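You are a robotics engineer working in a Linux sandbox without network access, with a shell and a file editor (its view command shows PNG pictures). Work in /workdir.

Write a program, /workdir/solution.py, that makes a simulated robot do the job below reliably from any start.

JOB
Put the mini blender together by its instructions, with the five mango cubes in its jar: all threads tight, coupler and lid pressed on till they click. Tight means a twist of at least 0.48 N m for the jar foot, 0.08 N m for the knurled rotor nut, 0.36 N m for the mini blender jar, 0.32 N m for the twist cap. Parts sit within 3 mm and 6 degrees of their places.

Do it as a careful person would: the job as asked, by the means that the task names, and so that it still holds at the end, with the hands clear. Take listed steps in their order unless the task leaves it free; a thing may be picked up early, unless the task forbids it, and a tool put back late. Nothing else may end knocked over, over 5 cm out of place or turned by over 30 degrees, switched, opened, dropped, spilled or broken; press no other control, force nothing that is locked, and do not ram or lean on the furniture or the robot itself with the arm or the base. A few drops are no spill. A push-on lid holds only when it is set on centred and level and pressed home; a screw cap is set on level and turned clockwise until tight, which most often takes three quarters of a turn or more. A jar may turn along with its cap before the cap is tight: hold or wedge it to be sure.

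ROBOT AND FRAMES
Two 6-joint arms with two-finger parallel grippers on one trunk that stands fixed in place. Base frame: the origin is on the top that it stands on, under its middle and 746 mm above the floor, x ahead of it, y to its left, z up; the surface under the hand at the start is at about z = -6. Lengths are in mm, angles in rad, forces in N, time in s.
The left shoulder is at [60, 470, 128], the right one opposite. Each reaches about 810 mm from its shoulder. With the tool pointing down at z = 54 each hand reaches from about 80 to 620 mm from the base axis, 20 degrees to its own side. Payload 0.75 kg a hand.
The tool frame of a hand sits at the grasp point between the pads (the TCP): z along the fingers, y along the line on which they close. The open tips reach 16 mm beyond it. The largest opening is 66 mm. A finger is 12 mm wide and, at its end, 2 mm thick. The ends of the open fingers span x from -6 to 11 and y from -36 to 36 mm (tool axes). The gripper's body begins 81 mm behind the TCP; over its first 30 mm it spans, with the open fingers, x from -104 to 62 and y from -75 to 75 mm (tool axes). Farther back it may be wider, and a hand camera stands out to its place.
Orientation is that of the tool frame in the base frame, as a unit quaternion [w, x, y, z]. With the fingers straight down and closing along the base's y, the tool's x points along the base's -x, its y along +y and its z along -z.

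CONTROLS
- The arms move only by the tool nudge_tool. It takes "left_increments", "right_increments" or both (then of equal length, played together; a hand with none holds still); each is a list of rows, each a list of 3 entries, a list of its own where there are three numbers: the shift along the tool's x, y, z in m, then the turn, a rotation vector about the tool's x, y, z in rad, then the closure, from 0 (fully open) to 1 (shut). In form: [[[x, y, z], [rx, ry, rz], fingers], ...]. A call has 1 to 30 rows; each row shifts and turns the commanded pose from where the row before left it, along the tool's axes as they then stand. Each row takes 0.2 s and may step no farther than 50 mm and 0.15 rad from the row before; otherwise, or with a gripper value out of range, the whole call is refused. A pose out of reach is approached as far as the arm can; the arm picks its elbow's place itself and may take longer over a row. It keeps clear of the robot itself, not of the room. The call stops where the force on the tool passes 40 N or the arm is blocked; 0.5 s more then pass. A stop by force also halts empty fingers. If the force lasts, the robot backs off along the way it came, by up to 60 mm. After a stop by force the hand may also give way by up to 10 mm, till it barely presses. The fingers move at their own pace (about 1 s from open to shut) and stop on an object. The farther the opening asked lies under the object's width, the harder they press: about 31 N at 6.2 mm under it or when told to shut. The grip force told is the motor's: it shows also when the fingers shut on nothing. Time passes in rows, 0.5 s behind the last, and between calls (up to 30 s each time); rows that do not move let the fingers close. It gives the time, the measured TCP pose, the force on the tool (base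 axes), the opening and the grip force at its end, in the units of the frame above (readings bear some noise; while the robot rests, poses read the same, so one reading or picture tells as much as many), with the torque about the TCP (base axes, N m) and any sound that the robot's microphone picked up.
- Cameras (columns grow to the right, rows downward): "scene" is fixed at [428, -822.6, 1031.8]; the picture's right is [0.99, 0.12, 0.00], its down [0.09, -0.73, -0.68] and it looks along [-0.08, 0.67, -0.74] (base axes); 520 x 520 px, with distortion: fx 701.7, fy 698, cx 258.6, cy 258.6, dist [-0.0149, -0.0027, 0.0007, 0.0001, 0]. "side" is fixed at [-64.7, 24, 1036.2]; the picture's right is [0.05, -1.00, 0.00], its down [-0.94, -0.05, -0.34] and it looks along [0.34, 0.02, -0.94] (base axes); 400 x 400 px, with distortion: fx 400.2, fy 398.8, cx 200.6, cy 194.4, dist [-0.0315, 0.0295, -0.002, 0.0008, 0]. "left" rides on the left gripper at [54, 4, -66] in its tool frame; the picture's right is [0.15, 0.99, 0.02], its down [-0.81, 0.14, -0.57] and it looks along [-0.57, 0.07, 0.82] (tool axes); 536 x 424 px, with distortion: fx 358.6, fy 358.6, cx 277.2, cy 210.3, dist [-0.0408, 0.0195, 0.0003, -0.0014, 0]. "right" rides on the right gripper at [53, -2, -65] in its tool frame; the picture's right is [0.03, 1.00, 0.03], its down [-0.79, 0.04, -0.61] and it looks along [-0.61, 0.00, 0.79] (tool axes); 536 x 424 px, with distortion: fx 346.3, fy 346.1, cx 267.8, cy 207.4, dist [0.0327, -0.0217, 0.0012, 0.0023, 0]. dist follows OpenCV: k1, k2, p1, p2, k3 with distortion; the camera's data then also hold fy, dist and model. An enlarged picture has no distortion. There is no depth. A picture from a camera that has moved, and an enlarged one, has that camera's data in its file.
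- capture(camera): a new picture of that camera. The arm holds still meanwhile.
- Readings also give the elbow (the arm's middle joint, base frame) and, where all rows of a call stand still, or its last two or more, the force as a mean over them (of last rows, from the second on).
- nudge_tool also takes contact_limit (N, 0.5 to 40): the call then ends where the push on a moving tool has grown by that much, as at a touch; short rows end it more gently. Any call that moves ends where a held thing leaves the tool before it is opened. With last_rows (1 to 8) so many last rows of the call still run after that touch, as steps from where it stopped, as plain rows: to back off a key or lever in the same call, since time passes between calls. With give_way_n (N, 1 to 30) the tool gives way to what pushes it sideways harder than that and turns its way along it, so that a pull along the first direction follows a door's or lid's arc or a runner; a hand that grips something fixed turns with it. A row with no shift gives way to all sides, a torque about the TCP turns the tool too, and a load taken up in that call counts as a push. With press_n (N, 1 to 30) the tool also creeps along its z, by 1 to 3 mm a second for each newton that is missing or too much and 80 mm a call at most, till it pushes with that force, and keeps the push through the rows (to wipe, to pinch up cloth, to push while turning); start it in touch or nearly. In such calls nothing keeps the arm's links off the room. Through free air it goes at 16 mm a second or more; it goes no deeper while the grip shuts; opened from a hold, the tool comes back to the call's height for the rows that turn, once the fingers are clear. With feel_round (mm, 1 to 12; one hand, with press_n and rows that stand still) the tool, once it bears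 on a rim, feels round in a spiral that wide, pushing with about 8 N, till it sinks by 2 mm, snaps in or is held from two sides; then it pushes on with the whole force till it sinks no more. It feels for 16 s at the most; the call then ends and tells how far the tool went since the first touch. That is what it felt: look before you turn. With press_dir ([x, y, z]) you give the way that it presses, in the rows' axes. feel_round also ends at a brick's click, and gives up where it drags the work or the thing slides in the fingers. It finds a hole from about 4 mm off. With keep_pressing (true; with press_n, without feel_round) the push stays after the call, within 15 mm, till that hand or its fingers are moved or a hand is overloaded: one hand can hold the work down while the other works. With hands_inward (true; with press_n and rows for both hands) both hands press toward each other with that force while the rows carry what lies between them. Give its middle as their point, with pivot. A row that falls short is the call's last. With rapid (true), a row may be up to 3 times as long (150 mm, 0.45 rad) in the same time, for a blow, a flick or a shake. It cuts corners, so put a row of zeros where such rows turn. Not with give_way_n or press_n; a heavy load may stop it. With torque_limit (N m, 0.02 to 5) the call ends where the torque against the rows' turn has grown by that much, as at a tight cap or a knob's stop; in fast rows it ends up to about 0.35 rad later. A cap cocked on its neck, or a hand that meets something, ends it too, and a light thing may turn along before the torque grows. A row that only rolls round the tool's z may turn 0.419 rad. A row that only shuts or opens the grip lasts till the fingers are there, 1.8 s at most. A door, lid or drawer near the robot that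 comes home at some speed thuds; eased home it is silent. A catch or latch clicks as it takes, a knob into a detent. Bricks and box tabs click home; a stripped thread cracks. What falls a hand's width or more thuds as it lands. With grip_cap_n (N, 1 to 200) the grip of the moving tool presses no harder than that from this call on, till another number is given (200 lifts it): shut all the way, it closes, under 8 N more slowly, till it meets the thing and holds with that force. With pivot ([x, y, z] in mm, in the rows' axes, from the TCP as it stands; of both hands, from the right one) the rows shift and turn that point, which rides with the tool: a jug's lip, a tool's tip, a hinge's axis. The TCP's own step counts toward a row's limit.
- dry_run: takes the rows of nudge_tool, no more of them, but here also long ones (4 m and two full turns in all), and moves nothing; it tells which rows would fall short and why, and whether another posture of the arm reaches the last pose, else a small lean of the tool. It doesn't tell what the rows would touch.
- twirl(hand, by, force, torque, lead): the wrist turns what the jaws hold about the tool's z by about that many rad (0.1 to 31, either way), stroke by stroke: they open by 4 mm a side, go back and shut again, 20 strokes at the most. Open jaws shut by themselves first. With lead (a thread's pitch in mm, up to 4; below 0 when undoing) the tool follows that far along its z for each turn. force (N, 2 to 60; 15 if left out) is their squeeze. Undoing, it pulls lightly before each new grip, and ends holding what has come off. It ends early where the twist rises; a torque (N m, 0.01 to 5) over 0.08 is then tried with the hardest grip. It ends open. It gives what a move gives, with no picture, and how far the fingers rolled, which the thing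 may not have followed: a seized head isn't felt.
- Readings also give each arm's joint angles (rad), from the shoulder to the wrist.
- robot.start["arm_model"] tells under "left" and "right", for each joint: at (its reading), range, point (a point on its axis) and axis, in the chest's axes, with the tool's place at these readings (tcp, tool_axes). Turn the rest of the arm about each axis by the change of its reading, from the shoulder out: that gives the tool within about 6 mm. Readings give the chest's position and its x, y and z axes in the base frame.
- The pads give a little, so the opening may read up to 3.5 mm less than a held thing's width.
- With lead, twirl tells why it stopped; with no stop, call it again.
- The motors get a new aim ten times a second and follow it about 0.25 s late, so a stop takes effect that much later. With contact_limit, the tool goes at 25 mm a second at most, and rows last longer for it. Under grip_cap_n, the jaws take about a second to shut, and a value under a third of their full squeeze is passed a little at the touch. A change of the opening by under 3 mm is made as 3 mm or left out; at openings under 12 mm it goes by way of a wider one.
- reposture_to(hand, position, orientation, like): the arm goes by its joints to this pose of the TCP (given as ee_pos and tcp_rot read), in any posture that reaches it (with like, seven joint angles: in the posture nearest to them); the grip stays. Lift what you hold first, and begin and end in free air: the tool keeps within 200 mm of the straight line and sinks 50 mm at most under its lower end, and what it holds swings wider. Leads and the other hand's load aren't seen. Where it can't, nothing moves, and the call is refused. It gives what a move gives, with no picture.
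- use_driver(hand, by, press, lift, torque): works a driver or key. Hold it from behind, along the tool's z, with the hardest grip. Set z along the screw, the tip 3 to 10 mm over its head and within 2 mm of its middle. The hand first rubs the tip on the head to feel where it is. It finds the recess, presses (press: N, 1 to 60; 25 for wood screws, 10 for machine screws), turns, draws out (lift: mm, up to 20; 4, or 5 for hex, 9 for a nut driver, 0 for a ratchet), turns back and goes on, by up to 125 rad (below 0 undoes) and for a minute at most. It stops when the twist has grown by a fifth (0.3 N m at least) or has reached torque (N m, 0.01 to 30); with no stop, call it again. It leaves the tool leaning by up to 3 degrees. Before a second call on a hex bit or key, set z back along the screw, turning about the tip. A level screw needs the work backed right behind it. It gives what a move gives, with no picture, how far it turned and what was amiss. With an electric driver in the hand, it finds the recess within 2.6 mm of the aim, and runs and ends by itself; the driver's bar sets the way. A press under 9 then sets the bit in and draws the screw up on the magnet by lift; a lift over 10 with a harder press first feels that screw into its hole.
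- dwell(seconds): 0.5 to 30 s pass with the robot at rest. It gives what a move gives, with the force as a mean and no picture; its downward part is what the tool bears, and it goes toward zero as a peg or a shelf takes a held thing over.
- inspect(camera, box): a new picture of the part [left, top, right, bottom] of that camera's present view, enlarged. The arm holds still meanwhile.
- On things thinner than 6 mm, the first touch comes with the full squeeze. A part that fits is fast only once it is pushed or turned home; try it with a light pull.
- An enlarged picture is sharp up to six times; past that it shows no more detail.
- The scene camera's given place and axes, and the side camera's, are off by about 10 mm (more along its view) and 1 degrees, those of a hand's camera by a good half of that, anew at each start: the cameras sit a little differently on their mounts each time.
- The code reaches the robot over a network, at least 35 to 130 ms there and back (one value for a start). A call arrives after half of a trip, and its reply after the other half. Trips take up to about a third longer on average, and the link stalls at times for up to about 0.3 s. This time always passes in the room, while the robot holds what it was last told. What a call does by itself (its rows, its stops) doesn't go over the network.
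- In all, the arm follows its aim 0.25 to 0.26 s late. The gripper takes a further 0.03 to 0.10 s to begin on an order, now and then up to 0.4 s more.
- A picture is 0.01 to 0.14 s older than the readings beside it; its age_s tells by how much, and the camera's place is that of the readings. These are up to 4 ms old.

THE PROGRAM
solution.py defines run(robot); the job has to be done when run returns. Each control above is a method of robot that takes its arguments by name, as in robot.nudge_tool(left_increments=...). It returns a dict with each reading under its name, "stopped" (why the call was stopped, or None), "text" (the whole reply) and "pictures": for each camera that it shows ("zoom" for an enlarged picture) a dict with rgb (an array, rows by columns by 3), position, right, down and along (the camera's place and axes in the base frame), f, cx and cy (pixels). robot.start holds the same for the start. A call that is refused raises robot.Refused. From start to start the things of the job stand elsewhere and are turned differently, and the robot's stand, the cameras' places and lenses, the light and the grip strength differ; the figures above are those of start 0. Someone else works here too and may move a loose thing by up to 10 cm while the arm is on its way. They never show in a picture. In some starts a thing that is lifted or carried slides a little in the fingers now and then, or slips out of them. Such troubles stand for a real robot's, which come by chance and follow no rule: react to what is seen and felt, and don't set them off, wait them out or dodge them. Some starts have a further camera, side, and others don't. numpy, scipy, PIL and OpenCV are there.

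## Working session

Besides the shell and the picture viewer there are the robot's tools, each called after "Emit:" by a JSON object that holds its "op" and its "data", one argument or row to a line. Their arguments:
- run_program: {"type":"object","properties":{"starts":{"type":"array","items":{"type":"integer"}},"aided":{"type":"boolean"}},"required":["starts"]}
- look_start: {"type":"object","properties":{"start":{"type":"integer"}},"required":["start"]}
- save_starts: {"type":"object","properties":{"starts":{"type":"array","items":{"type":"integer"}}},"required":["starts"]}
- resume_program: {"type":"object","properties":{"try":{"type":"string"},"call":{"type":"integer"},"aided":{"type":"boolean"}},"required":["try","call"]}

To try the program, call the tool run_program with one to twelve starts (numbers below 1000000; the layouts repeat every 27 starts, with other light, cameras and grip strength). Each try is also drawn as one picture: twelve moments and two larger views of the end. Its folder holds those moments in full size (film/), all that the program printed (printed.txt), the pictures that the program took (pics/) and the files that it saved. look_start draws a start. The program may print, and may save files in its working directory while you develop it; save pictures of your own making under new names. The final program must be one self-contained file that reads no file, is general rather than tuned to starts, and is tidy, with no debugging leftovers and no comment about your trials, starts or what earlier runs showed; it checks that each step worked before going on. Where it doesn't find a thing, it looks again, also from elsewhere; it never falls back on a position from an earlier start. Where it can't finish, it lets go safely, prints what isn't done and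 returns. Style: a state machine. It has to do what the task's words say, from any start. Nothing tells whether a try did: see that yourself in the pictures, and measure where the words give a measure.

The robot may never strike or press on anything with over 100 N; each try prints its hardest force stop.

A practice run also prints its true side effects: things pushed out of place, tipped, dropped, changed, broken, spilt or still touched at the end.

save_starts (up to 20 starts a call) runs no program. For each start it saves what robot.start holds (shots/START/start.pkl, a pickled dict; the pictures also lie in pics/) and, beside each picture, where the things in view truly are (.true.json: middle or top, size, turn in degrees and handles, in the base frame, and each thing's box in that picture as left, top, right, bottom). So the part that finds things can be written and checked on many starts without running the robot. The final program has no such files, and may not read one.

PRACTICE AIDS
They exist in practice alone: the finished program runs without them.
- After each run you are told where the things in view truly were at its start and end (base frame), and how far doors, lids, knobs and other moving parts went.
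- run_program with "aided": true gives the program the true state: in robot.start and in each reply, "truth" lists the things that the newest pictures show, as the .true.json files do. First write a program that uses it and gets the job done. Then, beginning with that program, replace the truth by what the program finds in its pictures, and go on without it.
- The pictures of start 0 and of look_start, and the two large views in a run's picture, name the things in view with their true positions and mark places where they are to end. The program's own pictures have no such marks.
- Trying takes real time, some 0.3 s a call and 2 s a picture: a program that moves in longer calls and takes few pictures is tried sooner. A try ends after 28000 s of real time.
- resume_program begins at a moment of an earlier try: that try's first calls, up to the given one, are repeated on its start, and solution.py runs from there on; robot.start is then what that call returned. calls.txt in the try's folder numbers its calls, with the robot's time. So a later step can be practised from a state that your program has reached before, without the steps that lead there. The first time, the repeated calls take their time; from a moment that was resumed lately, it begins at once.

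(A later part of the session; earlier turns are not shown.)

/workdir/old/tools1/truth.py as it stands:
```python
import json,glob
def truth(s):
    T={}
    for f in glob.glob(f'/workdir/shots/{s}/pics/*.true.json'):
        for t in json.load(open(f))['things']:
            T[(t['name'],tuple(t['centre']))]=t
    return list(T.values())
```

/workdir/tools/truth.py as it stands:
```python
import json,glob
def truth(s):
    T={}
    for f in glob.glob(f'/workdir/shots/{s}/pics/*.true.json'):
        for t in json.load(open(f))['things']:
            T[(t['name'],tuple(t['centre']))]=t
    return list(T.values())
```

```bash
cd /workdir; cat src/p30_arm.py src/p40_survey.py
```

```text
# ---------------------------------------------------------------- the arms

FLANGE = np.array([[0, 0, 1], [0, 1, 0], [-1, 0, 0]], float)        # tool axes on the last link
STIFFNESS = np.array([70, 235, 235, 70, 70, 9.5])                   # N m per rad
STILL = [0.0, 0.0, 0.0]


class Trouble(Exception):
    """A step did not go as it should."""


class Link:
    """The robot and its newest readings."""

    def __init__(self, robot):
        self.robot = robot
        self.readings = {key: value for key, value in robot.start.items() if key != "pictures"}
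        self.heard = ""

    def call(self, control, **arguments):
        try:
            reply = getattr(self.robot, control)(**arguments)
        except self.robot.Refused as refusal:
            raise Trouble(f"{control} was refused: {refusal}") from None
        self.readings.update({key: value for key, value in reply.items() if key != "pictures"})
        self.heard += " ".join(str(value) for key, value in reply.items() if "sound" in key or "heard" in key)
        return reply


class Arm:
    """One arm. Its joint angles are those that the motors report; poses are where the tool truly is."""

    def __init__(self, link, name):
        self.link, self.name = link, name
        model = link.readings["arm_model"][name]
        shoulder, elbow, wrist = np.array(model["point"])[[1, 3, 5]]
        self.shoulder = shoulder + link.readings["chest position"]
        self.lengths = np.linalg.norm([elbow - shoulder, wrist - elbow, model["tcp"] - wrist], axis=1)
        self.errors = np.zeros(9)           # of the six joints' zeros and of the shoulder's place
        self.aim = self.joints              # where the joints would come to rest in free air
        self.departure = self.joints        # where they stood before the last move
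        self.side = np.zeros(6)             # the way each joint was last driven
        self.lead = np.zeros(6)             # how far the command lies beyond the aim, to push
        self.jaws = OPENING                 # the opening asked for

    def reading(self, what):
        return np.array(self.link.readings[f"{self.name}_{what}"], float)

    @property
    def read_pose(self):
        rotation = Rotation.from_quat(np.roll(self.reading("tcp_rot"), -1)).as_matrix()
        return pose(rotation, self.reading("ee_pos"))

    @property
    def joints(self):
        return self.backward(self.read_pose)

    @property
    def frame(self):
        return self.true_pose(self.joints)

    @property
    def opening(self):
        return float(self.reading("opening"))

    def links(self, joints):
        """The frame behind each joint."""
        frames, frame = [], shift(*self.shoulder)
        turns = rot(np.array([UP, Y_AXIS, Y_AXIS, X_AXIS, Y_AXIS, X_AXIS]) * joints[:, None])
        for turn, length in zip(turns, (0, 0, self.lengths[0], self.lengths[1], 0, self.lengths[2])):
            frame = frame @ pose(turn, (length, 0, 0))
            frames.append(frame)
        return frames

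    def forward(self, joints):
        return self.links(joints)[-1] @ pose(FLANGE)

    def backward(self, frame, least_elbow=0.0):
        """Joint angles for a pose, elbow up, or for the nearest pose with the elbow bent enough."""
        upper, fore, hand = self.lengths
        wrist = frame[:3, 3] - hand * frame[:3, 2] - self.shoulder
        elbow = np.arccos(np.clip((wrist @ wrist - upper ** 2 - fore ** 2) / (2 * upper * fore), -1, 1))
        elbow = max(elbow, least_elbow)
        pitch = -np.arctan2(wrist[2], np.hypot(*wrist[:2]))
        pitch -= np.arctan2(fore * np.sin(elbow), upper + fore * np.cos(elbow))
        rest = (rot(bearing(wrist) * UP) @ rot((pitch + elbow) * Y_AXIS)).T @ frame[:3, :3] @ FLANGE.T
        return np.array([bearing(wrist), pitch, elbow, np.arctan2(rest[1, 0], -rest[2, 0]),
                         np.arccos(np.clip(rest[0, 0], -1, 1)), np.arctan2(rest[0, 1], rest[0, 2])])

    def jacobian(self, joints, point):
        frames = self.links(joints)
        axes = np.array([frame[:3, k] for frame, k in zip(frames, (2, 1, 1, 0, 1, 0))])
        return np.vstack([np.cross(axes, point - np.array(frames)[:, :3, 3]).T, axes.T])

    def true_pose(self, joints, errors=None):
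        errors = self.errors if errors is None else errors
        return shift(*errors[6:]) @ self.forward(joints + errors[:6])

    def joints_for(self, frame):
        return self.backward(shift(*-self.errors[6:]) @ frame, 0.3) - self.errors[:6]

    def leeway(self, frame):
        """How far (rad) a pose keeps the joints from their ends and from awkward postures."""
        joints = self.joints_for(frame)
        low = [-2.2, -2.0, 0.38, -1.4, 0.3, -2.9]
        high = [2.2, -0.2, 2.65, 1.4, 2.12, 2.9]
        elbow_out = np.cos(joints[1]) * np.sin(joints[0]) * np.sign(self.shoulder[1])
        return min((joints - low).min(), (high - joints).min(), 0.25 - elbow_out)

    @staticmethod
    def slack(joints):
        """How far each joint sags, and how far its friction holds it back."""
        load = 0.306 * np.cos(joints[1]) + 0.2 * np.cos(joints[1] + joints[2])
        return (np.array([0, 0.002 + 0.038 * load, 0.009, 0, 0, 0]),
                np.array([0.002, 0.001 + 0.03 * abs(load), 0.0065, 0.0028, 0.0028, 0.0028]))

    @property
    def command(self):
        sag, play = self.slack(self.aim)
        return self.forward(self.aim - sag + self.side * play + self.lead)

    def anchor(self):
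        """After a move through free air, take the joints to be where the command puts them."""
        joints, play = self.joints, self.slack(self.aim)[1]
        side = self.side + (self.aim - joints) / play
        went = np.sign(np.round((joints - self.departure) / 0.002))
        self.side = np.where(went, went * np.clip(side * went, 0.4, 1.1), np.clip(side, -2, 2))
        self.aim = joints

    def send(self, path, rest=1, eager=1000.0, press=0.0, at=STILL, **options):
        """Drive to these joint angles one after the other, pressing down (N) at a point.

        Returns why the arm stopped, if it did."""
        rows, closure, self.departure = [], float(1 - self.jaws / OPENING), self.joints
        for joints in path:
            way = joints - self.aim
            more = -press / 1000 * self.jacobian(joints + self.errors[:6], at)[2] / STIFFNESS - self.lead
            rates = [self.jacobian(via, self.forward(via)[:3, 3]) @ (way + more)
                     for via in np.linspace(self.aim, joints, 3)]
            count = int((np.linalg.norm(np.reshape(rates, (-1, 2, 3)), axis=2) / [26, 0.1]).max()) + 1
            for _ in range(count):
                before, self.aim, self.lead = self.command, self.aim + way / count, self.lead + more / count
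                self.side = np.clip(self.side + np.clip(eager * way, -1.3, 1.3),
                                    np.minimum(self.side, -1), np.maximum(self.side, 1))
                step = twist_of(inverse(before) @ self.command)
                rows.append([(step[:3] / 1000).tolist(), step[3:].tolist(), closure])
        rows += [[STILL, STILL, closure]] * rest
        for first in range(0, len(rows), 30):
            reply = self.link.call("nudge_tool", **{f"{self.name}_increments": rows[first:first + 30]}, **options)
            if reply["stopped"]:
                self.aim, self.lead, self.side = self.joints, np.zeros(6), np.divide(*self.slack(self.joints))
                return reply["stopped"]
        return None

    def route(self, goals, step=26.0):
        """Joint angles along straight ways through some poses."""
        path = [self.aim]
        for goal in goals:
            start, end = path[-1], self.joints_for(goal)
            begin, finish = self.true_pose(start)[:3, 3], self.true_pose(end)[:3, 3]
            count = int(max(np.linalg.norm(finish - begin) / step, np.abs(end - start).max() / 0.09)) + 1
            for share in np.arange(1, count + 1) / count:
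                axes = self.true_pose(start + share * (end - start))[:3, :3]
                path.append(self.joints_for(pose(axes, begin + share * (finish - begin))))
        return path[1:]

    def go(self, path, **options):
        """Drive along a way on which nothing should be met."""
        stopped = self.send(path, **options)
        if stopped:
            raise Trouble(stopped)

    def move(self, goal, step=26.0):
        self.go(self.route([goal], step))

    def miss(self, goal):
        """The shift of the fingertips and the turn that would take the tool to a pose."""
        frame = self.frame
        return np.r_[apply(goal, TIP) - apply(frame, TIP), rotvec(goal[:3, :3] @ frame[:3, :3].T)]

    def settle(self, goal, across=0.6, height=1.5, turn=0.015, tries=10):
        """In free air, correct the tool's pose till it is within these bounds, reversing few joints."""
        bounds = np.array([across, across, height, turn, turn, turn])
        for _ in range(tries):
            self.anchor()
            miss = self.miss(goal) / bounds
            if max(np.hypot(*miss[:2]), abs(miss[2]), np.linalg.norm(miss[3:])) < 1:
                break
            rates = self.jacobian(self.aim, apply(goal, TIP)) / bounds[:, None]
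            way = np.linalg.solve(rates, miss)
            moving = np.ones(6, bool)
            for joint in np.argsort(np.abs(way)):
                fewer = moving & (np.arange(6) != joint)
                trial = np.linalg.lstsq(rates * fewer, miss, rcond=None)[0]
                if way[joint] * self.side[joint] < 0 and np.linalg.norm(rates @ trial - miss) < 0.6:
                    moving, way = fewer, trial
            self.go([self.aim + 0.4 * way, self.aim + 0.8 * way], rest=0)

    def relax(self):
        """Take the push off whatever the hand bears on, without moving."""
        self.send(np.linspace(self.aim, self.joints, 4)[1:], eager=0)

    def grip(self, opening, force=200):
        self.jaws = opening
        self.send([], rest=5, grip_cap_n=force)


# ---------------------------------------------------------------- the hand cameras and self-calibration

class Camera:
    """The camera that rides on an arm."""

    def __init__(self, arm, other_arm):
        self.arm, self.other_arm = arm, other_arm
        self.lens = View(arm.link.robot.start["pictures"][arm.name])
        self.given = inverse(arm.read_pose) @ self.lens.frame       # its pose in the tool frame, as told
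        self.mount = self.given
        self.errors = np.zeros(6)

    def place(self, joints, errors=None, arm_errors=None):
        return self.arm.true_pose(joints, arm_errors) @ motion(self.errors if errors is None else errors) @ self.mount

    def covers(self, points):
        """The share of some points that lie within its picture."""
        self.lens.frame = self.place(self.arm.joints)
        return self.lens.sees(points).mean()

    def look(self, points=None):
        """A new view: the whole picture, or the part around some points, enlarged."""
        if points is None:
            picture = self.arm.link.call("capture", camera=self.arm.name)["pictures"][self.arm.name]
        else:
            picture = self.arm.link.call("inspect", camera=self.arm.name, box=self.box(points))["pictures"]["zoom"]
        view = View(picture)
        view.frame = self.place(self.arm.joints)
        view.blockers = [(finger, arm.frame) for arm in (self.arm, self.other_arm) for finger in fingers(arm.opening)]
        view.blockers += [(block, self.other_arm.frame) for block in HAND_BODY]
        return view

    def box(self, points):
        self.lens.frame = self.place(self.arm.joints)
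        size = self.lens.size
        pixels = np.clip(self.lens.pixels(points), 0, size)
        half = size / 2 * np.clip((np.ptp(pixels, axis=0) / size).max(), 1 / 6, 1)
        middle = np.clip((pixels.min(0) + pixels.max(0)) / 2, half, size - half)
        return [int(round(edge)) for edge in np.r_[middle - half, middle + half]]

    def look_for(self, shape, guess, radius, tilt=0.01, any_turn=False, behind=()):
        """Where a shape is near a guess. If it is not seen there, the estimate has no support and tells nothing."""
        points = apply(guess, shape.points)
        if self.covers(points) > 0.25:
            if any_turn:
                points = apply(guess, drum(shape.radius, 0, shape.points[:, 2].max()))
            view = self.look(np.vstack([points + margin for margin in ball(0, radius + 3)]))
            view.blockers += behind
            found = match(view, shape, guess, radius, tilt, any_turn)
            #D seen(self, view, shape, guess, found, radius, tilt, any_turn)
            if found.support > shape.enough:
                return found
        return Estimate(guess, [1e3] * 6)

    def find_mount(self):
        """Place the camera by the outline of the open fingers; returns the covariance left, or None."""
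        view = self.look()
        view.frame, view.blockers = self.given, []
        outline, spread = fingers_outline(self.arm.opening), np.array([5, 5, 8, 0.007, 0.007, 0.007])
        depths = [shift(*depth * view.frame[:3, 2]) for depth in np.arange(-27, 28, 3)]
        starts = search(view, outline, depths, grid(18, 1) @ view.frame[:3, :3].T, 1, 0.03, 6)
        fits = [fit(view, outline, start, spread, anchor=np.eye(4), faint=0.01) for _, start in starts]
        frame, information, support, _ = max(fits, key=lambda found: found[2])
        #D log('mount', self.arm.name, round(support, 2), frame[:3, 3]); draw(view, [(outline, frame)], 'mount')
        if support < 0.88:
            return None
        self.mount = inverse(frame) @ self.given
        return np.linalg.inv(information / 4 + np.diag(spread ** -2.0)) + np.diag([0.3, 0.1, 0.3, 0, 0, 0]) ** 2


class Survey:
    """Least squares over sightings of upright parts, for the errors of the arms and cameras,
    the size of the parts and the places where they stand."""

    def __init__(self, arms):
        self.sightings, self.slots = [], {}
        self.values, self.expected, self.prior = np.zeros(0), np.zeros(0), np.zeros((0, 0))
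        self.unknown("scale", [1.0], np.diag([0.025]) ** 2)
        for arm in arms:
            self.unknown(arm, np.zeros(9), np.diag([0.014, 0.008, 0.01, 0.05, 0.05, 0.05, 3, 3, 2]) ** 2)

    def unknown(self, key, value, covariance):
        self.slots[key] = len(self.values) + np.arange(len(value))
        self.values, self.expected = np.r_[self.values, value], np.r_[self.expected, value]
        self.prior = block_diag(self.prior, np.linalg.inv(covariance))

    def __getitem__(self, key):
        return self.values[self.slots[key]]

    @property
    def scale(self):
        return self["scale"][0]

    @staticmethod
    def misfit(sighting, values):
        """How far a sighted part is from standing upright at its landmark."""
        seen = sighting["seen"]
        camera = sighting["camera"].place(sighting["joints"], values[4:10], values[10:])
        frame = camera @ pose(seen[:3, :3], seen[:3, 3] * values[0])
        return np.r_[frame[:3, 3] - values[1:4], -frame[1, 2], frame[0, 2]]

    def linearise(self, sighting):
        values = self.values[sighting["slots"]]
        here = self.misfit(sighting, values)
        sighting["rates"] = np.array([self.misfit(sighting, values + 1e-5 * axis) - here
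                                      for axis in np.eye(len(values))]).T / 1e-5

    def add(self, landmark, camera, found):
        """Take in what a camera has just seen; False if it does not agree with the sightings so far."""
        if landmark not in self.slots:
            self.unknown(landmark, found.place, np.eye(3) * 100 ** 2)
        seen, noise = inverse(camera.place(camera.arm.joints)) @ found.frame, found.doubt[:5, :5]
        slots = np.concatenate([self.slots[key] for key in ("scale", landmark, camera, camera.arm)])
        sighting = dict(camera=camera, joints=camera.arm.joints, slots=slots, weight=np.linalg.inv(noise),
                        seen=pose(seen[:3, :3], seen[:3, 3] / self.scale))
        self.linearise(sighting)
        doubt = np.linalg.inv(self.normal_equations()[0])[np.ix_(slots, slots)]
        misfit = self.misfit(sighting, self.values[slots])
        if misfit @ np.linalg.solve(sighting["rates"] @ doubt @ sighting["rates"].T + noise, misfit) > 40:
            return False
        self.sightings.append(sighting)
        self.solve()
        self.linearise(sighting)
        return True

    def forget(self, landmark):
        """Its sightings so far still count, but it may stand elsewhere from now on."""
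        self.slots.pop(landmark, None)

    def normal_equations(self):
        matrix, pull = self.prior.copy(), self.prior @ (self.expected - self.values)
        for sighting in self.sightings:
            slots, rates = sighting["slots"], sighting["rates"]
            misfit = self.misfit(sighting, self.values[slots])
            weight = sighting["weight"] / np.sqrt(1 + misfit @ sighting["weight"] @ misfit / 10)
            matrix[np.ix_(slots, slots)] += rates.T @ weight @ rates
            pull[slots] -= rates.T @ weight @ misfit
        return matrix, pull

    def solve(self):
        for _ in range(4):
            self.values = self.values + np.linalg.solve(*self.normal_equations())
        for key in self.slots:
            if isinstance(key, (Arm, Camera)):
                key.errors = self[key]
```

```bash
cd /workdir; cat tools/dev.py tools/lib.py
```

```text
# ---------------------------------------------------------------- DEV HARNESS (not in the final program)
import pickle, sys, os, types, time
np.set_printoptions(precision=2,suppress=True,linewidth=220)
TRUE={'base':'mini blender base','coupler':'drive coupler','foot':'jar foot','rotor':'four-winged rotor','nut':'knurled rotor nut','ring':'sealing ring','jar':'mini blender jar','lid':'mini blender lid','cap':'twist cap','cube':'mango cube'}
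class Spy:
    """wraps the robot: counts calls, logs them"""
    def __init__(s,robot,n=0):
        s.r=robot; s.start=robot.start; s.Refused=robot.Refused; s.n=n; s.truth={}; s.note(robot.start); s.f=open('log.pkl','wb')
    def note(s,r):
        for t in r.get('truth') or []: s.truth[t['name']]=t
        if r.get('truth'): s.cubes=[t for t in r['truth'] if t['name']=='mango cube']
    def __getattr__(s,name):
        def f(**k):
            r=getattr(s.r,name)(**k); s.n+=1; s.note(r)
            pickle.dump((s.n,name,k,{a:b for a,b in r.items() if a!='pictures'}),s.f); s.f.flush()
            known=('time_s','left_','right_','chest','truth','pictures','text','stopped','left joints','right joints','stops so far','head pan')
            ex={a:b for a,b in r.items() if not a.startswith(known)}
            if r['stopped'] or (ex and name not in('inspect','capture')): print(f'   [{s.n}] {name}:',r['stopped'] or '',ex or '')
            return r
        return f
SPY=None
def tframe(key):
    t=SPY.truth[TRUE[key]]
    c=np.array(t['centre'],float); c[2]-=t['size'][2]/2; y=np.radians(t['yaw']); c[2]=(c[2]+t['foot_top_z'][0])/2
    if key=='jar': c-=heading(y)*(t['size'][0]-t['size'][1])/2
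    return pose(rot(y*UP),c)
def tr(*keys):
    return ' | '.join(f"{k} {[int(v) for v in t['centre']]} yaw {t['yaw']:.0f} tilt {t['tilt']}" for k in keys for t in [SPY.truth.get(TRUE[k])] if t)
class _P(pickle.Pickler):
    def persistent_id(s,o):
        if o is SPY: return 'robot'
        if isinstance(o,(type,types.FunctionType)) and globals().get(o.__name__) is o and o.__module__==_P.__module__: return o.__name__
class _U(pickle.Unpickler):
    def persistent_load(s,p): return SPY if p=='robot' else globals()[p]
def checkpoint(state,tag=''):
    with open(f'ck{SPY.n}.pkl','wb') as f: _P(f).dump(state)
    print(f'== checkpoint {SPY.n} {tag}')
def begin(robot,run=None,call=0):
    global SPY
    SPY=Spy(robot,call)
    if run: return _U(open(f'/workdir/runs/{run}/ck{call}.pkl','rb')).load()
def draw(view,items,name):
    from PIL import Image
    im=((view.rgb/255.)**.75*255).astype(np.uint8)
    for (shape,frame),col in zip(items,[(0,255,0),(0,255,255),(255,0,255),(255,255,0)]*9):
        for x,y in np.round(Trace(view,shape,frame).pixels-.5).astype(int): im[y:y+2,x:x+2]=col
    os.makedirs('fits',exist_ok=True); Image.fromarray(im).save(f'fits/{SPY.n:04}_{name}.jpg',quality=90)
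Arm.lead=np.zeros(6)
import sys,glob,pickle,json,os
import numpy as np
np.set_printoptions(precision=2,suppress=True,linewidth=200)
for f in sorted(glob.glob('/workdir/src/p[0-9]*.py')): exec(compile(open(f).read(),f,'exec'))
sys.path.insert(0,'/workdir/tools')
from truth import truth
from PIL import Image
SC=[1.036,0.99,0.975,1.,0.986,1.026,0.964,1.008,0.997,0.997,0.966,0.966,1.031,0.975,1.031,1.031,1.011,0.986,0.966,0.984,1.017,0.994,1.017,1.01,1.023,1.017,0.982]
def load(f):
    p=json.load(open(f+'.json')); p['rgb']=np.array(Image.open(f+'.png').convert('RGB')); return p
def true_frame(t):
    c=np.array(t['centre'],float); c[2]-=t['size'][2]/2; y=np.radians(t['yaw'])
    c[2]=(c[2]+t['foot_top_z'][0])/2
    if t['name']=='mini blender jar': c-=heading(y)*(t['size'][0]-t['size'][1])/2
    return pose(rot(y*UP),c)
def overlay(view,items,k=1,crop=None,text='',gamma=.75):
    im=cv2.resize(((view.rgb/255.)**gamma*255).astype(np.uint8),None,fx=k,fy=k,interpolation=cv2.INTER_CUBIC); P=[]
    for (shape,frame),col in zip(items,[(0,255,0),(0,255,255),(255,0,255),(255,255,0)]*9):
        t=Trace(view,shape,frame); p=(t.pixels+.5)*k-.5; P.append(p)
        for x,y in np.round(p).astype(int): im[y:y+1+(k>1),x:x+1+(k>1)]=col
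    if crop and len(np.vstack(P)):
        P=np.vstack(P); c=(P.min(0)+P.max(0))/2; r=np.ptp(P,axis=0).max()*.6+4
        M=np.array([[crop/2/r,0,crop/2-c[0]*crop/2/r],[0,crop/2/r,crop/2-c[1]*crop/2/r]])
        im=cv2.warpAffine(im,M,(crop,crop),flags=cv2.INTER_AREA)
    cv2.putText(im,text,(2,12),0,.42,(255,255,0))
    return im
def sheet(ims,cols,out='/tmp/m.png'):
    h=max(i.shape[0] for i in ims); w=max(i.shape[1] for i in ims); cols=min(cols,len(ims))
    W=np.zeros((h*((len(ims)+cols-1)//cols),w*cols,3),np.uint8)
    for k,i in enumerate(ims): W[h*(k//cols):h*(k//cols)+i.shape[0],w*(k%cols):w*(k%cols)+i.shape[1]]=i
    Image.fromarray(W).save(out)
def read_pose(r,h):
    w,x,y,z=r[h+'_tcp_rot']; return pose(Rotation.from_quat([x,y,z,w]).as_matrix(),r[h+'_ee_pos'])
def refine_geometry(make,g,obs,free,sig=2.,rounds=4,reach=1.5,faint=.01,verbose=True):
    """obs: dicts view,frame,spread,anchor,scale,(args). joint fit of the geometry."""
    g=np.array(g,float); g[free]+=np.random.rand(len(free))*.01; g0=g.copy()
    for it in range(rounds):
        H=np.eye(len(free))/sig**2; b=-H@(g-g0)[free]
        for o in obs:
            mk=lambda g:make(g,*o.get('args',())).sized(o['scale'])
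            sh=mk(g); v=o['view']; F=fit(v,sh,o['frame'],o['spread'],reach,faint,anchor=o['anchor']); o['frame']=F.frame; o['support']=F.support
            t=Trace(v,sh,F.frame); den=v.density(t.points.mean(0)); span=max(2.5,den*reach*(1-it/rounds))
            off,w=t.nearest_edges(span,faint); w=w/(1+(off/span*2)**2)**2
            eye=apply(inverse(F.frame),v.eye)
            def allpts(g):
                return mk(g)._replace(profile=(),blocks=()).edges(eye)[0]
            A=allpts(g); idx=np.linalg.norm(t.local[:,None]-A,axis=2).argmin(1); G=[]
            for j in free:
                for e in (1e-4,-1e-4):
                    gg=g.copy(); gg[j]+=e; B=allpts(gg)
                    if len(B)==len(A): break
                G.append(((v.pixels(apply(F.frame,B[idx]))-t.pixels)*t.normals).sum(1)/e)
            G=np.array(G).T; J=t.rates(); Pr=np.diag(1/np.square(o['spread'])); st=twist_of(inverse(o['anchor'])@F.frame)
            Hp=np.linalg.inv((J.T*w)@J+Pr); C=(G.T*w)@J
            H+=(G.T*w)@G-C@Hp@C.T; b+=(G.T*w)@off-C@Hp@((J.T*w)@off-Pr@st)
        g[free]+=np.linalg.solve(H,b)
        if verbose and it in(0,rounds-1): print(g,'support',np.mean([o['support'] for o in obs]).round(3))
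    print('sd',np.sqrt(np.diag(np.linalg.inv(H))))
    return g
def hand_views(run):
    """views of a dev0 run with finger-calibrated mounts"""
    L=pickle.load(open(f'/workdir/runs/{run}/log.pkl','rb')); st=L[0][2]; fix={}; mount={}
    for h in HANDS:
        v=View(st['pictures'][h]); v.frame=inverse(read_pose(st,h))@v.frame; sh=fingers_outline(st[h+'_opening'])
        C=search(v,sh,[shift(*(v.frame[:3,2]*d)) for d in np.arange(-21,22,3)],grid(16,1)@v.frame[:3,:2].T,1,.03,6)
        F=max((fit(v,sh,c,[4,4,6,.007,.007,.007],anchor=np.eye(4)) for _,c in C),key=lambda F:F.support)
        mount[h]=inverse(F.frame)@v.frame; fix[h]=inverse(v.frame)@mount[h]
    last={}; out=[]
    for i,(n,a,r) in enumerate(L):
        last.update(r)
        if n in('capture','inspect'):
            h=a['camera']; v=View(list(r['pictures'].values())[0]); o=dict(view=v,h=h,i=i,kind=n)
            if h in HANDS:
                v.frame=v.frame@fix[h]; T=v.frame@inverse(mount[h]); v.blockers=[(fingers_body(last[h+'_opening']),T)]
                o.update(T=T,mount=mount[h],q=np.array(last[h+'_joint angles'])[[0,1,3,4,5,6]],F=last[h+'_wrist_force'],cmd=r['cmd'][h])
            out.append(o)
    return st,out
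def readlog(run):
    L=[]; f=open(f'/workdir/runs/{run}/log.pkl','rb')
    while True:
        try: L.append(pickle.load(f))
        except Exception: return L
def kept(f):
    o=pickle.load(open(f,'rb')); F=o['frame']
    v=View(dict(rgb=o['rgb'],right=F[:3,0],down=F[:3,1],along=F[:3,2],position=F[:3,3],f=o['focal'][0],fy=o['focal'][1],cx=o['centre'][0],cy=o['centre'][1],dist=o['dist']))
    v.tool=o['tool']
    if v.tool is not None: v.blockers=[(fingers_body(o['opening']),v.tool)]
    o['view']=v; return o
def enhance(v):
    import copy; w=copy.copy(v); lab=cv2.cvtColor(v.rgb,cv2.COLOR_RGB2LAB); lab[...,0]=cv2.createCLAHE(3,(4,4)).apply(lab[...,0]); w.rgb=cv2.cvtColor(lab,cv2.COLOR_LAB2RGB); return w
import types
class X: pass
Arm.lead=np.zeros(6)
def loadck(run,n):
    class U(pickle.Unpickler):
        def persistent_load(s,p): return None if p=='robot' else globals()[p]
    return U(open(f'/workdir/runs/{run}/ck{n}.pkl','rb')).load()
def replay(x,h,run):
    """yields n, commanded joints, joints, torques"""
    a=x.arms[h]; C=a.command
    for n,name,k,r in readlog(run):
        x.link.readings.update(r)
        if h+'_increments' not in k: continue
        for row in k[h+'_increments']: C=C@motion(np.r_[np.array(row[0])*1000,row[1]])
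        q=a.joints; tool=a.forward(q+a.errors[:6]); told=np.r_[a.reading('wrist_force')*1e-3,a.reading('torque')]
        yield n,a.backward(C),q,a.jacobian(q+a.errors[:6],apply(tool,-a.lengths[2]*UP)).T@told
```

```bash
cd /workdir; cat exp/common.py; echo ------; cat exp/e28.py; cat /tmp/load.txt
```

```text
class X:
    """experiment state"""
    def __init__(s):
        s.link=Link(SPY); s.arms={h:Arm(s.link,h) for h in HANDS}
        s.cams={n:Camera(s.link,n,p,s.arms.get(n)) for n,p in SPY.start['pictures'].items()}
        s.survey=Survey(s.cams); s.at={}
def shp(x,k): return SHAPES[k].sized(x.survey.scale)
def ball(c,r): return np.array(c)+r*np.vstack([np.eye(3),-np.eye(3)])
def parked(a): return tool_at(a.shoulder+[250,-np.sign(a.shoulder[1])*60,170],tool_axes(-np.sign(a.shoulder[1])*.3))
def see(x,cam,k,guess,rad=8,tilt=.01,yaw=.2,mark=None,faint=.006,block=()):
    sh=shp(x,k); c=x.cams[cam]; P=apply(guess,sh.edges(np.array([0,0,1e3]))[0])
    v=c.look(np.vstack([P+d for d in ball([0,0,0],rad+3)])); st=max(1,rad/12); v.blockers+=list(block)
    C=search(v,sh,[guess],grid(rad,st)@v.frame[:3,:2].T,st,.01,3)
    F=max((fit(v,sh,g,[rad,rad,rad,tilt,tilt,yaw],2*st,faint,anchor=guess) for _,g in C),key=lambda F:F.support)
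    draw(v,[(sh,F.frame)],k); F.view=v
    if mark: F.ok=F.support>.62 and x.survey.add(mark,v,F)
    return F
def viewpose(x,h,P,roll,lean,dist):
    a=x.arms[h]; az=bearing(P-a.shoulder)
    R=rot(-lean*heading(az+np.pi/2))@tool_axes(az+roll)
    m=x.cams[h].mount; d=unit(m[:3,:3]@np.array([0,-.2,1]))
    return pose(R,P-R@(m[:3,3]+d*dist))
def tguess(x,k): return shift(*x.gauge)@tframe(k)
def calibrate(x,hands=HANDS):
    x.gauge=np.zeros(3)
    for h,a in x.arms.items():
        for k in (0,1,-1,2,-2):
            a.move(parked(a)@spin(k)); cov=x.cams[h].find_mount()
            if cov is not None: break
            print('no mount',h,k)
        x.survey.unknown(x.cams[h],np.zeros(6),cov)
    x.cams['scene'].look()
    mark=lambda k:(k,*SPY.truth[TRUE[k]]['centre'])
    for h in hands:
        n=0; a=x.arms[h]
        for k,z,views in (('base',90,[(0,.4,220),(2.5,.45,190),(1,.35,160),(-1.3,.55,170),(-2.5,.35,150)]),(('foot',30,[(-1.2,0,190),(1.2,0.1,190)]) if h=='left' else ('lid',20,[(-1.2,0,250),(1.2,.1,250)]))):
            for roll,lean,dist in views:
                g=tguess(x,k); T=viewpose(x,h,g[:3,3]+[0,0,z],roll,lean,dist)
                while a.leeway(T)<0 and lean<1: lean+=.05; T=viewpose(x,h,g[:3,3]+[0,0,z],roll,lean,dist)
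                if n==5: a.move(shift(0,0,40)@a.frame@shift(0,0,-40))
                a.move(T); G=tguess(x,k); n+=1
                if n<4: G=see(x,h,k,G,48,.2,1e-4).frame
                F=see(x,h,k,G,6 if n<4 else 18,.2,1e-4,mark=mark(k))
                if F.ok: x.gauge=x.survey[mark(k)]-tframe(k)[:3,3]
                if F.support<.7 or not F.ok or n==7: print(h,k,round(F.support,2),F.ok,x.gauge,round(x.survey.scale,4),np.degrees(a.errors[:6]),a.errors[6:])
        a.move(shift(0,0,40)@a.frame@shift(0,0,-40),parked(a))
    for k in('base','foot','lid'):
        F=see(x,'scene',k,tframe(k),36,.1,1e-4,mark=mark(k)); x.at[k]=tguess(x,k)
def up(T,d): return shift(0,0,d)@T
def at_z(T,z): return up(T,z-apply(T,TIP)[2])
def travel(a,T,z=190):
    def high(T):
        T=at_z(T,max(z,apply(T,TIP)[2])); t=apply(T,TIP)
        for i in range(25):
            if a.joints_for(T)[2]>.4: break
            T=tool_at(t,rot(-.04*heading(bearing(t-a.shoulder)+np.pi/2))@T[:3,:3])
        return T
    a.move(high(a.true_pose(a.aim)),high(T),T)
def inhand(x,h,k,guess,spread=(2,1,3,.08,.15,.2),rad=4):
    a=x.arms[h]; sh=shp(x,k); g=a.frame@guess; P=apply(g,sh.edges(np.array([0,0,1e3]))[0])
    v=x.cams[h].look(np.vstack([P+d for d in ball([0,0,0],rad+3)])); g=v.tool@guess
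    R=np.kron(np.eye(2),guess[:3,:3].T); cov=R@np.diag(np.square(spread))@R.T
    C=[(0,g)]+search(v,sh,[shift(*d*unit(g[:3,3]-v.eye))@g for d in(-4,-2,0,2,4)],grid(rad,.7)@v.frame[:3,:2].T,.7,.01,5)
    F=max((fit(v,sh,c,cov,r,.006,anchor=g) for _,c in C for r in (1,3)),key=lambda F:F.support); draw(v,[(sh,F.frame)],'held_'+k)
    H=inverse(v.tool)@F.frame; print('  held',k,'sup',round(F.support,2),'moved',H[:3,3]-guess[:3,3],np.degrees(rotvec(H[:3,:3]@guess[:3,:3].T)),'open',a.opening)
    return H
def pick(x,h,k,grasp,wide,force=200,hover=35,yaw=.2):
    """grasp(frame)->tool pose"""
    a=x.arms[h]; a.closure=0; travel(a,up(grasp(tguess(x,k)),hover))
    for i in range(2):
        F=see(x,h,k,tguess(x,k),8,yaw=yaw)
        if np.linalg.norm(a.miss(grasp(tguess(x,k)))[:2])<12: break
        travel(a,up(grasp(tguess(x,k)),hover))
    T=grasp(F.frame); print('pick',k,'sup',round(F.support,2),F.frame[:3,3]-tguess(x,k)[:3,3],'leeway',round(a.leeway(T),2))
    a.closure=1-wide/66; a.settle(up(T,hover-10),1,2); a.move(up(T,3),step=5); a.settle(T,.8,1,tries=5); print('  miss',a.miss(T)[:3]); H=inverse(a.frame)@F.frame
    a.grip(0,force); a.send([],rest=3); print('  gripped',a.opening,a.reading('grip_force'),a.miss(T)[:3]); H[1,3]=(inverse(T)@F.frame)[1,3]
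    if a.opening<.4 or np.linalg.norm((F.frame-tguess(x,k))[:3,3])>25:
        a.grip(wide); a.move(up(T,80)); x.cams['side'].look(); return pick(x,h,k,grasp,wide,force,hover,yaw)
    a.move(up(T,50),step=8); return inhand(x,h,k,H)
def snap(x,P,r=70,cam='scene',name='snap'):
    v=x.cams[cam].look(ball(P,r)); draw(v,[],name)
def state(x,h,H,seat,tag='',k=()):
    a=x.arms[h]; P=a.frame@H; C=a.true_pose(a.aim)@H
    print(f'[{SPY.n}]',tag,'part',P[:3,3]-seat[:3,3],'tilt',np.degrees(P[:2,2]).round(1),'lag',np.degrees(rotvec(C[:3,:3]@P[:3,:3].T)[2]).round(1),'F',a.load()[:3].round(1),'TW',round(a.twist(seat[:3,3]),2),'o',a.opening,tr(*k))

def wall(r,z,az,side,lean=0):
    """grip of a wall at azimuth az of a part at the origin; side=+1: camera ahead anticlockwise"""
    return tool_at(r*heading(az)+z*UP,tool_axes(az+side*np.pi/2,lean))
def about(C,ang,dz=0): return shift(*C[:2],dz)@spin(ang)@shift(*-C[:2])
def down(a,P,z,roll=0,lean=0): return tool_at(P[:3,3]+[0,0,z],tool_axes(bearing(P[:3,3]-a.shoulder)+roll,lean))
def bring(x,h,k,H,on,z,T,hover,near):
    a=x.arms[h]; s=x.survey.scale; B=tguess(x,on)
    def goal(B): return pose(upright(T@H)[:3,:3],B[:3,3]+[0,0,z*s])
    travel(a,up(goal(B),hover)@inverse(H),apply(up(goal(B),hover)@inverse(H),TIP)[2]+5)
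    H=inhand(x,h,k,H); F=see(x,h,on,B,8,yaw=1e-4,block=[(shp(x,k),a.frame@H)]); print(on,F.support,F.share,F.frame[:3,3]-B[:3,3]); B=F.frame; x.at[on]=B
    seat=goal(B); T=seat@inverse(H); a.move(up(T,near+1),step=6); print('settled',a.settle(up(T,near))); x.H=H; x.seat=seat
    return H,seat,T
def keep(x,v,k,F): 
    pickle.dump(dict(rgb=v.rgb,frame=v.frame,focal=v.focal,centre=v.centre,dist=v.dist,tool=v.tool,opening=v.camera.arm and v.camera.arm.opening,k=k,guess=F,scale=x.survey.scale,truth=dict(SPY.truth),gauge=x.gauge),open(f'view{SPY.n:04}_{k}.pkl','wb'))
def watch(x,h,P,roll,lean,dist,r,k,F):
    a=x.arms[h]; T=viewpose(x,h,P,roll,lean,dist)
    while a.leeway(T)<0 and lean<1.3: lean+=.05; T=viewpose(x,h,P,roll,lean,dist)
    a.move(T); v=x.cams[h].look(ball(P,r)); keep(x,v,k,F); draw(v,[],'w'); return v
def spread_grip(radius,rim,depth,lean):
    axes=tool_axes(0,lean); c=finger_corners(0,1); P=(np.linspace(c[[2,3]],c[[6,7]],81).reshape(-1,3)-TIP)@axes.T; P=P[P[:,2]<depth]
    off=np.linspace(-radius,radius,161); room=(np.sqrt(np.maximum(radius**2-(P[:,0]+off[:,None])**2,0))-P[:,1]).min(1)
    return tool_at(np.array([off[room.argmax()],0,rim-depth]),axes),2*room.max()
------
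def run(robot):
    x=begin(robot,'014_start34',48); a=x.arms['right']; b=x.arms['left']; P=np.array([330,-60,300.])
    P=np.array([330,-200,260.]); T=viewpose(x,'left',P,0,.95,300); print(b.joints_for(T)); assert b.leeway(T)>0.1; b.move(T)
    for i,(yaw,lean,o) in enumerate([(.4,0,66),(2.0,0,66),(2.0,0,8),(-1.15,0,8),(.4,.0,8),(2.0,1.0,30)]):
        T=tool_at(P,tool_axes(yaw,lean))@shift(0,0,90); a.closure=1-o/66; print(a.leeway(T)); a.move(T,rest=5)
        v=x.cams['left'].look(ball(P,130)); keep(x,v,str(o),a.frame)
    def load(self):
        """The force (N) and torque (N m) on the tool, less what looks like the joints' friction."""
        joints = self.joints
        rates = self.jacobian(joints, self.links(joints)[4][:3, 3])
        blur = np.linalg.inv(block_diag(rates[:3, :3] / 1000, rates[3:, 3:])).T * FRICTION
        likely = np.diag([2.5, 2.5, 50, 0.15, 0.15, 3]) ** 2
        return likely @ np.linalg.solve(likely + blur @ blur.T, np.r_[self.reading("wrist_force"), self.reading("torque")])

    def twist(self, centre):
        """The torque (N m) with which the work resists a clockwise turn about an upright axis."""
        load = self.load()
        return load[5] + np.cross(self.frame[:3, 3] - centre, load[:3])[2] / 1000
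```

View /workdir/start0/pics/000_scene.png

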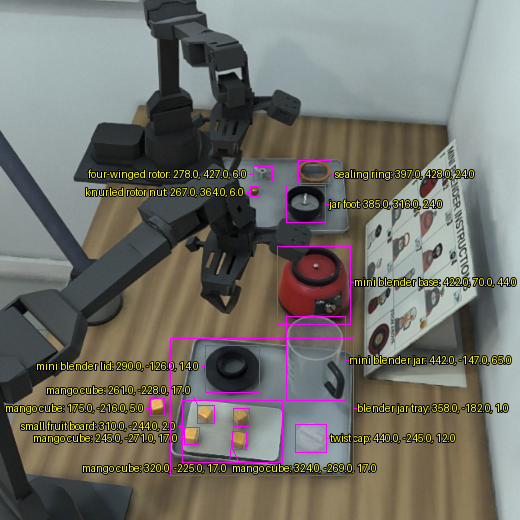

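```bash
cd /workdir; wc -c exp/e*.py | tail -30; for n in 13 20 21 24 25; do echo "--- e$n"; cat exp/e$n.py; done
```

```text
  822 exp/e1.py
  818 exp/e10.py
  842 exp/e11.py
  522 exp/e12.py
  658 exp/e13.py
  829 exp/e14.py
  905 exp/e15.py
 2677 exp/e16.py
 1353 exp/e17.py
 1076 exp/e18.py
 1745 exp/e19.py
  616 exp/e2.py
 1469 exp/e20.py
  935 exp/e21.py
 1370 exp/e22.py
 1744 exp/e23.py
 1541 exp/e24.py
 1687 exp/e25.py
 1328 exp/e26.py
 1874 exp/e27.py
  528 exp/e28.py
  727 exp/e3.py
  707 exp/e4.py
  547 exp/e5.py
 1030 exp/e6.py
  536 exp/e7.py
 1069 exp/e8.py
  618 exp/e9.py
30573 total
--- e13
def run(robot):
    x=begin(robot,'021_start34',228); h='left'; a=x.arms[h]; s=x.survey.scale; H,seat=x.H,x.seat; C=seat[:3,3]
    for i in range(8):
        a.relax(); z=apply(a.frame,TIP)[2]; zp=(a.frame@H)[2,3]; a.grip(28); a.anchor()
        T=at_z(down(a,seat,0,2.8),z); a.move(up(T,3)); n=SPY.n; a.settle(T,1,1,.03); n=SPY.n-n; a.grip(0); H=inverse(a.frame)@shift(*C[:2],zp); T=a.frame
        checkpoint(x,f'settle {n}')
        for t in range(20,321,20):
            a.move(about(C,-np.radians(t),-2)@T)
            if t==320 or a.twist(C)>.09 or abs(a.aim-a.joints)[5]>.015: state(x,h,H,seat,t,['nut','rotor']); n+=100
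            if n>1200: return
--- e20
def run(robot):
    x=begin(robot,'030_start34',492); s=x.survey.scale; h='right'; a=x.arms[h]; H,T,seat=x.H,x.T,x.seat; C=seat[:3,3]; x.cams['side'].look()
    a.move(up(T,1),step=2); state(x,h,H,seat,'down',['jar'])
    T=a.frame
    for f in (6,12): a.send([a.joints_for(T)],eager=0,press=f,at=C); state(x,h,H,seat,f,['jar','base'])
    C=(T@H)[:3,3]; total=0; az=bearing(C-a.shoulder)
    for k in range(5):
        for t in range(30,321,30):
            G=about(C,-np.radians(t))@T
            if a.leeway(G)<0: break
            a.move(G,press=12,at=C); total+=30; state(x,h,H,seat,total,['jar','base'])
            if a.twist(C)>.5: break
        done=a.twist(C)>.5
        a.relax(); a.grip(a.opening-14); a.anchor(); a.move(up(a.frame,8),step=4); print(tr('jar','base'))
        if done: break
        F=see(x,'left','jar',shift(*(C-tframe('jar')[:3,3])[:2])@tframe('jar'),8,.01,.1,block=[(fingers_body(a.opening),a.frame)]); C=F.frame[:3,3]; x.cams['side'].look()
        G,o=spread_grip(41.2*s,130*s,28,.25)
        for yaw in np.arange(1.5,0,-.05):
            T=shift(*C)@spin(az+yaw)@G
            if a.leeway(up(T,6))>0: break
        a.closure=1-(o-16)/66; a.move(up(shift(*C)@spin(az)@G,6),up(T,6)); a.move(T); a.settle(T); a.grip(66); a.send([],rest=2); T=a.frame; H=inverse(T)@F.frame; print('regrip',yaw,o,a.opening,C-seat[:3,3])
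        a.send([a.joints],eager=0,press=12,at=C)
    a.move(up(a.frame,10)@shift(0,0,-40)); checkpoint(x,'jar turned')
--- e21
def run(robot):
    begin(robot); x=X(); rng=np.random.default_rng(0); D=[]
    a=x.arms['right']; a.move(parked(a)); a=x.arms['left']; a.closure=1; P=np.array([130,30,25.]); az=bearing(P-a.shoulder)
    for yaw,lean in((0,0),(0,.5),(1.4,.5)):
        T=tool_at(P,tool_axes(az+yaw,lean)); a.move(up(T,150) if not D else T,T); a.move(up(T,-45),step=4,contact_limit=8); q=a.joints; a.relax()
        J=a.jacobian(q,apply(a.frame,TIP))[:3]/1000
        for i in range(22):
            fz=rng.uniform(10,20); f=np.r_[rng.uniform(-.25,.25,2)*fz,-fz]; a.side=np.zeros(6)+0*a.side if False else a.side
            if a.send([q+J.T@f/STIFFNESS],eager=0,rest=3): break
            D.append(dict(c=a.backward(a.command),q=a.joints,f=f,w=np.r_[a.reading('wrist_force'),a.reading('torque')],T=a.frame,J=a.jacobian(a.joints,apply(a.frame,TIP)),lean=(yaw,lean)))
        a.relax(); a.move(T)
    a.move(up(T,100)); pickle.dump(D,open('k.pkl','wb'))
--- e24
def run(robot):
    x=begin(robot,'037_start34',658); s=x.survey.scale; h='right'; a=x.arms[h]; b=x.arms['left']; x.cams['side'].look()
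    L=tguess(x,'lid'); az=bearing(L[:3,3]-a.shoulder); lean=.5
    travel(a,at_z(parked(a),290),290)
    v=watch(x,'left',L[:3,3]+[0,0,35],0,.6,240,60,'lid',L)
    F=see(x,'left','lid',L,8,.01,1e-4); L=F.frame; C=L[:3,3]; print(F.support,C-tguess(x,'lid')[:3,3])
    def grasp(P):
        z=bearing(P[:3,3]-a.shoulder); return shift(*P[:3,3])@spin(z+wrap(bearing(P[:3,0])-z,np.pi))@tool_at(np.array([3,0,17.5]),tool_axes(0,lean))
    H=pick(x,h,'cap',grasp,30,hover=45); v=x.cams[h].look(); keep(x,v,'capheld',a.frame@H)
    for yaw in np.arange(1.5,0,-.05):
        T=tool_at(C,tool_axes(az+yaw,lean)); seat=pose(upright(T@H)[:3,:3],C+[0,0,(30.8-10.3)*s]); T=seat@inverse(H)
        if a.leeway(up(T,30))>0: break
    print('yaw',yaw); travel(a,up(T,30),300); a.settle(up(T,20))
    for i in range(2):
        F=see(x,'left','cap',a.frame@H,5,.05,.05,block=[(fingers_body(a.opening),a.frame)]); print(F.support,twist_of(inverse(a.frame@H)@F.frame)*[1,1,1,57,57,57],tr('cap')); keep(x,F.view,'cap',F.frame)
        if i==0: H=inhand(x,h,'cap',H); T=seat@inverse(H)
        a.settle(up(T,14))
    v=x.cams[h].look(); keep(x,v,'capover',a.frame@H); draw(v,[(shp(x,'lid'),L),(shp(x,'cap'),a.frame@H)],'own')
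    x.H=H; x.T=T; x.seat=seat; checkpoint(x,'cap over')
    for d in (10,7,4,2,0):
        a.move(up(T,d),step=2); state(x,h,H,seat,d,['cap'])
    snap(x,C+[0,0,30],50,'left'); checkpoint(x,'cap on')
--- e25
def run(robot):
    x=begin(robot,'038_start34',690); s=x.survey.scale; h='right'; a=x.arms[h]; H,T,seat=x.H,x.T,x.seat; C=seat[:3,3]; x.cams['side'].look(); lean=.5
    T=a.frame; a.send([a.joints_for(T)],eager=0,press=10,at=C); state(x,h,H,seat,'press',['cap']); az=bearing(C-a.shoulder); total=0
    for k in range(5):
        G=[]
        for t in range(4,321,4):
            if a.leeway(about(C,-np.radians(t))@T)<0: break
            G.append(about(C,-np.radians(t))@T)
        r=a.move(*G,press=10,at=C,torque_limit=.3); total-=np.degrees(rotvec(a.frame[:3,:3]@T[:3,:3].T)[2]); state(x,h,H,seat,round(total),['cap','lid','base'])
        if r:
            checkpoint(x,'stop'); T=a.frame
            for t in range(0,30,3):
                a.move(about(C,-np.radians(t))@T,press=10,at=C); state(x,h,H,seat,t,['cap','lid','base'])
                if a.twist(C)>.7: break
        P=a.frame@H; a.relax(); a.grip(a.opening+14); a.anchor(); a.move(up(a.frame,18),step=4)
        if r: break
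        best=None
        for q in range(-4,5):
            yaw=bearing(P[:3,0])+q*np.pi/2; T=tool_at(np.r_[C[:2],P[2,3]+17]+3*heading(yaw),tool_axes(yaw,lean))
            if a.leeway(up(T,18))>0 and (best is None or wrap(yaw-az)>best[0]): best=(wrap(yaw-az),q,T)
        T=best[2]; a.closure=1-(60 if best[1]%2 else 26)/66; a.move(up(tool_at(apply(T,TIP),tool_axes(az,lean)),18),up(T,18)); a.settle(up(T,15),1); a.move(T,step=5); a.settle(T,tries=3); a.grip(0); a.send([],rest=2); T=a.frame; H=inverse(T)@P; print('regrip',best[:2],a.opening)
        a.send([a.joints],eager=0,press=10,at=C)
    a.move(up(a.frame,10)@shift(0,0,-40)); snap(x,C+[0,0,30],50,'left'); checkpoint(x,'cap turned')
```

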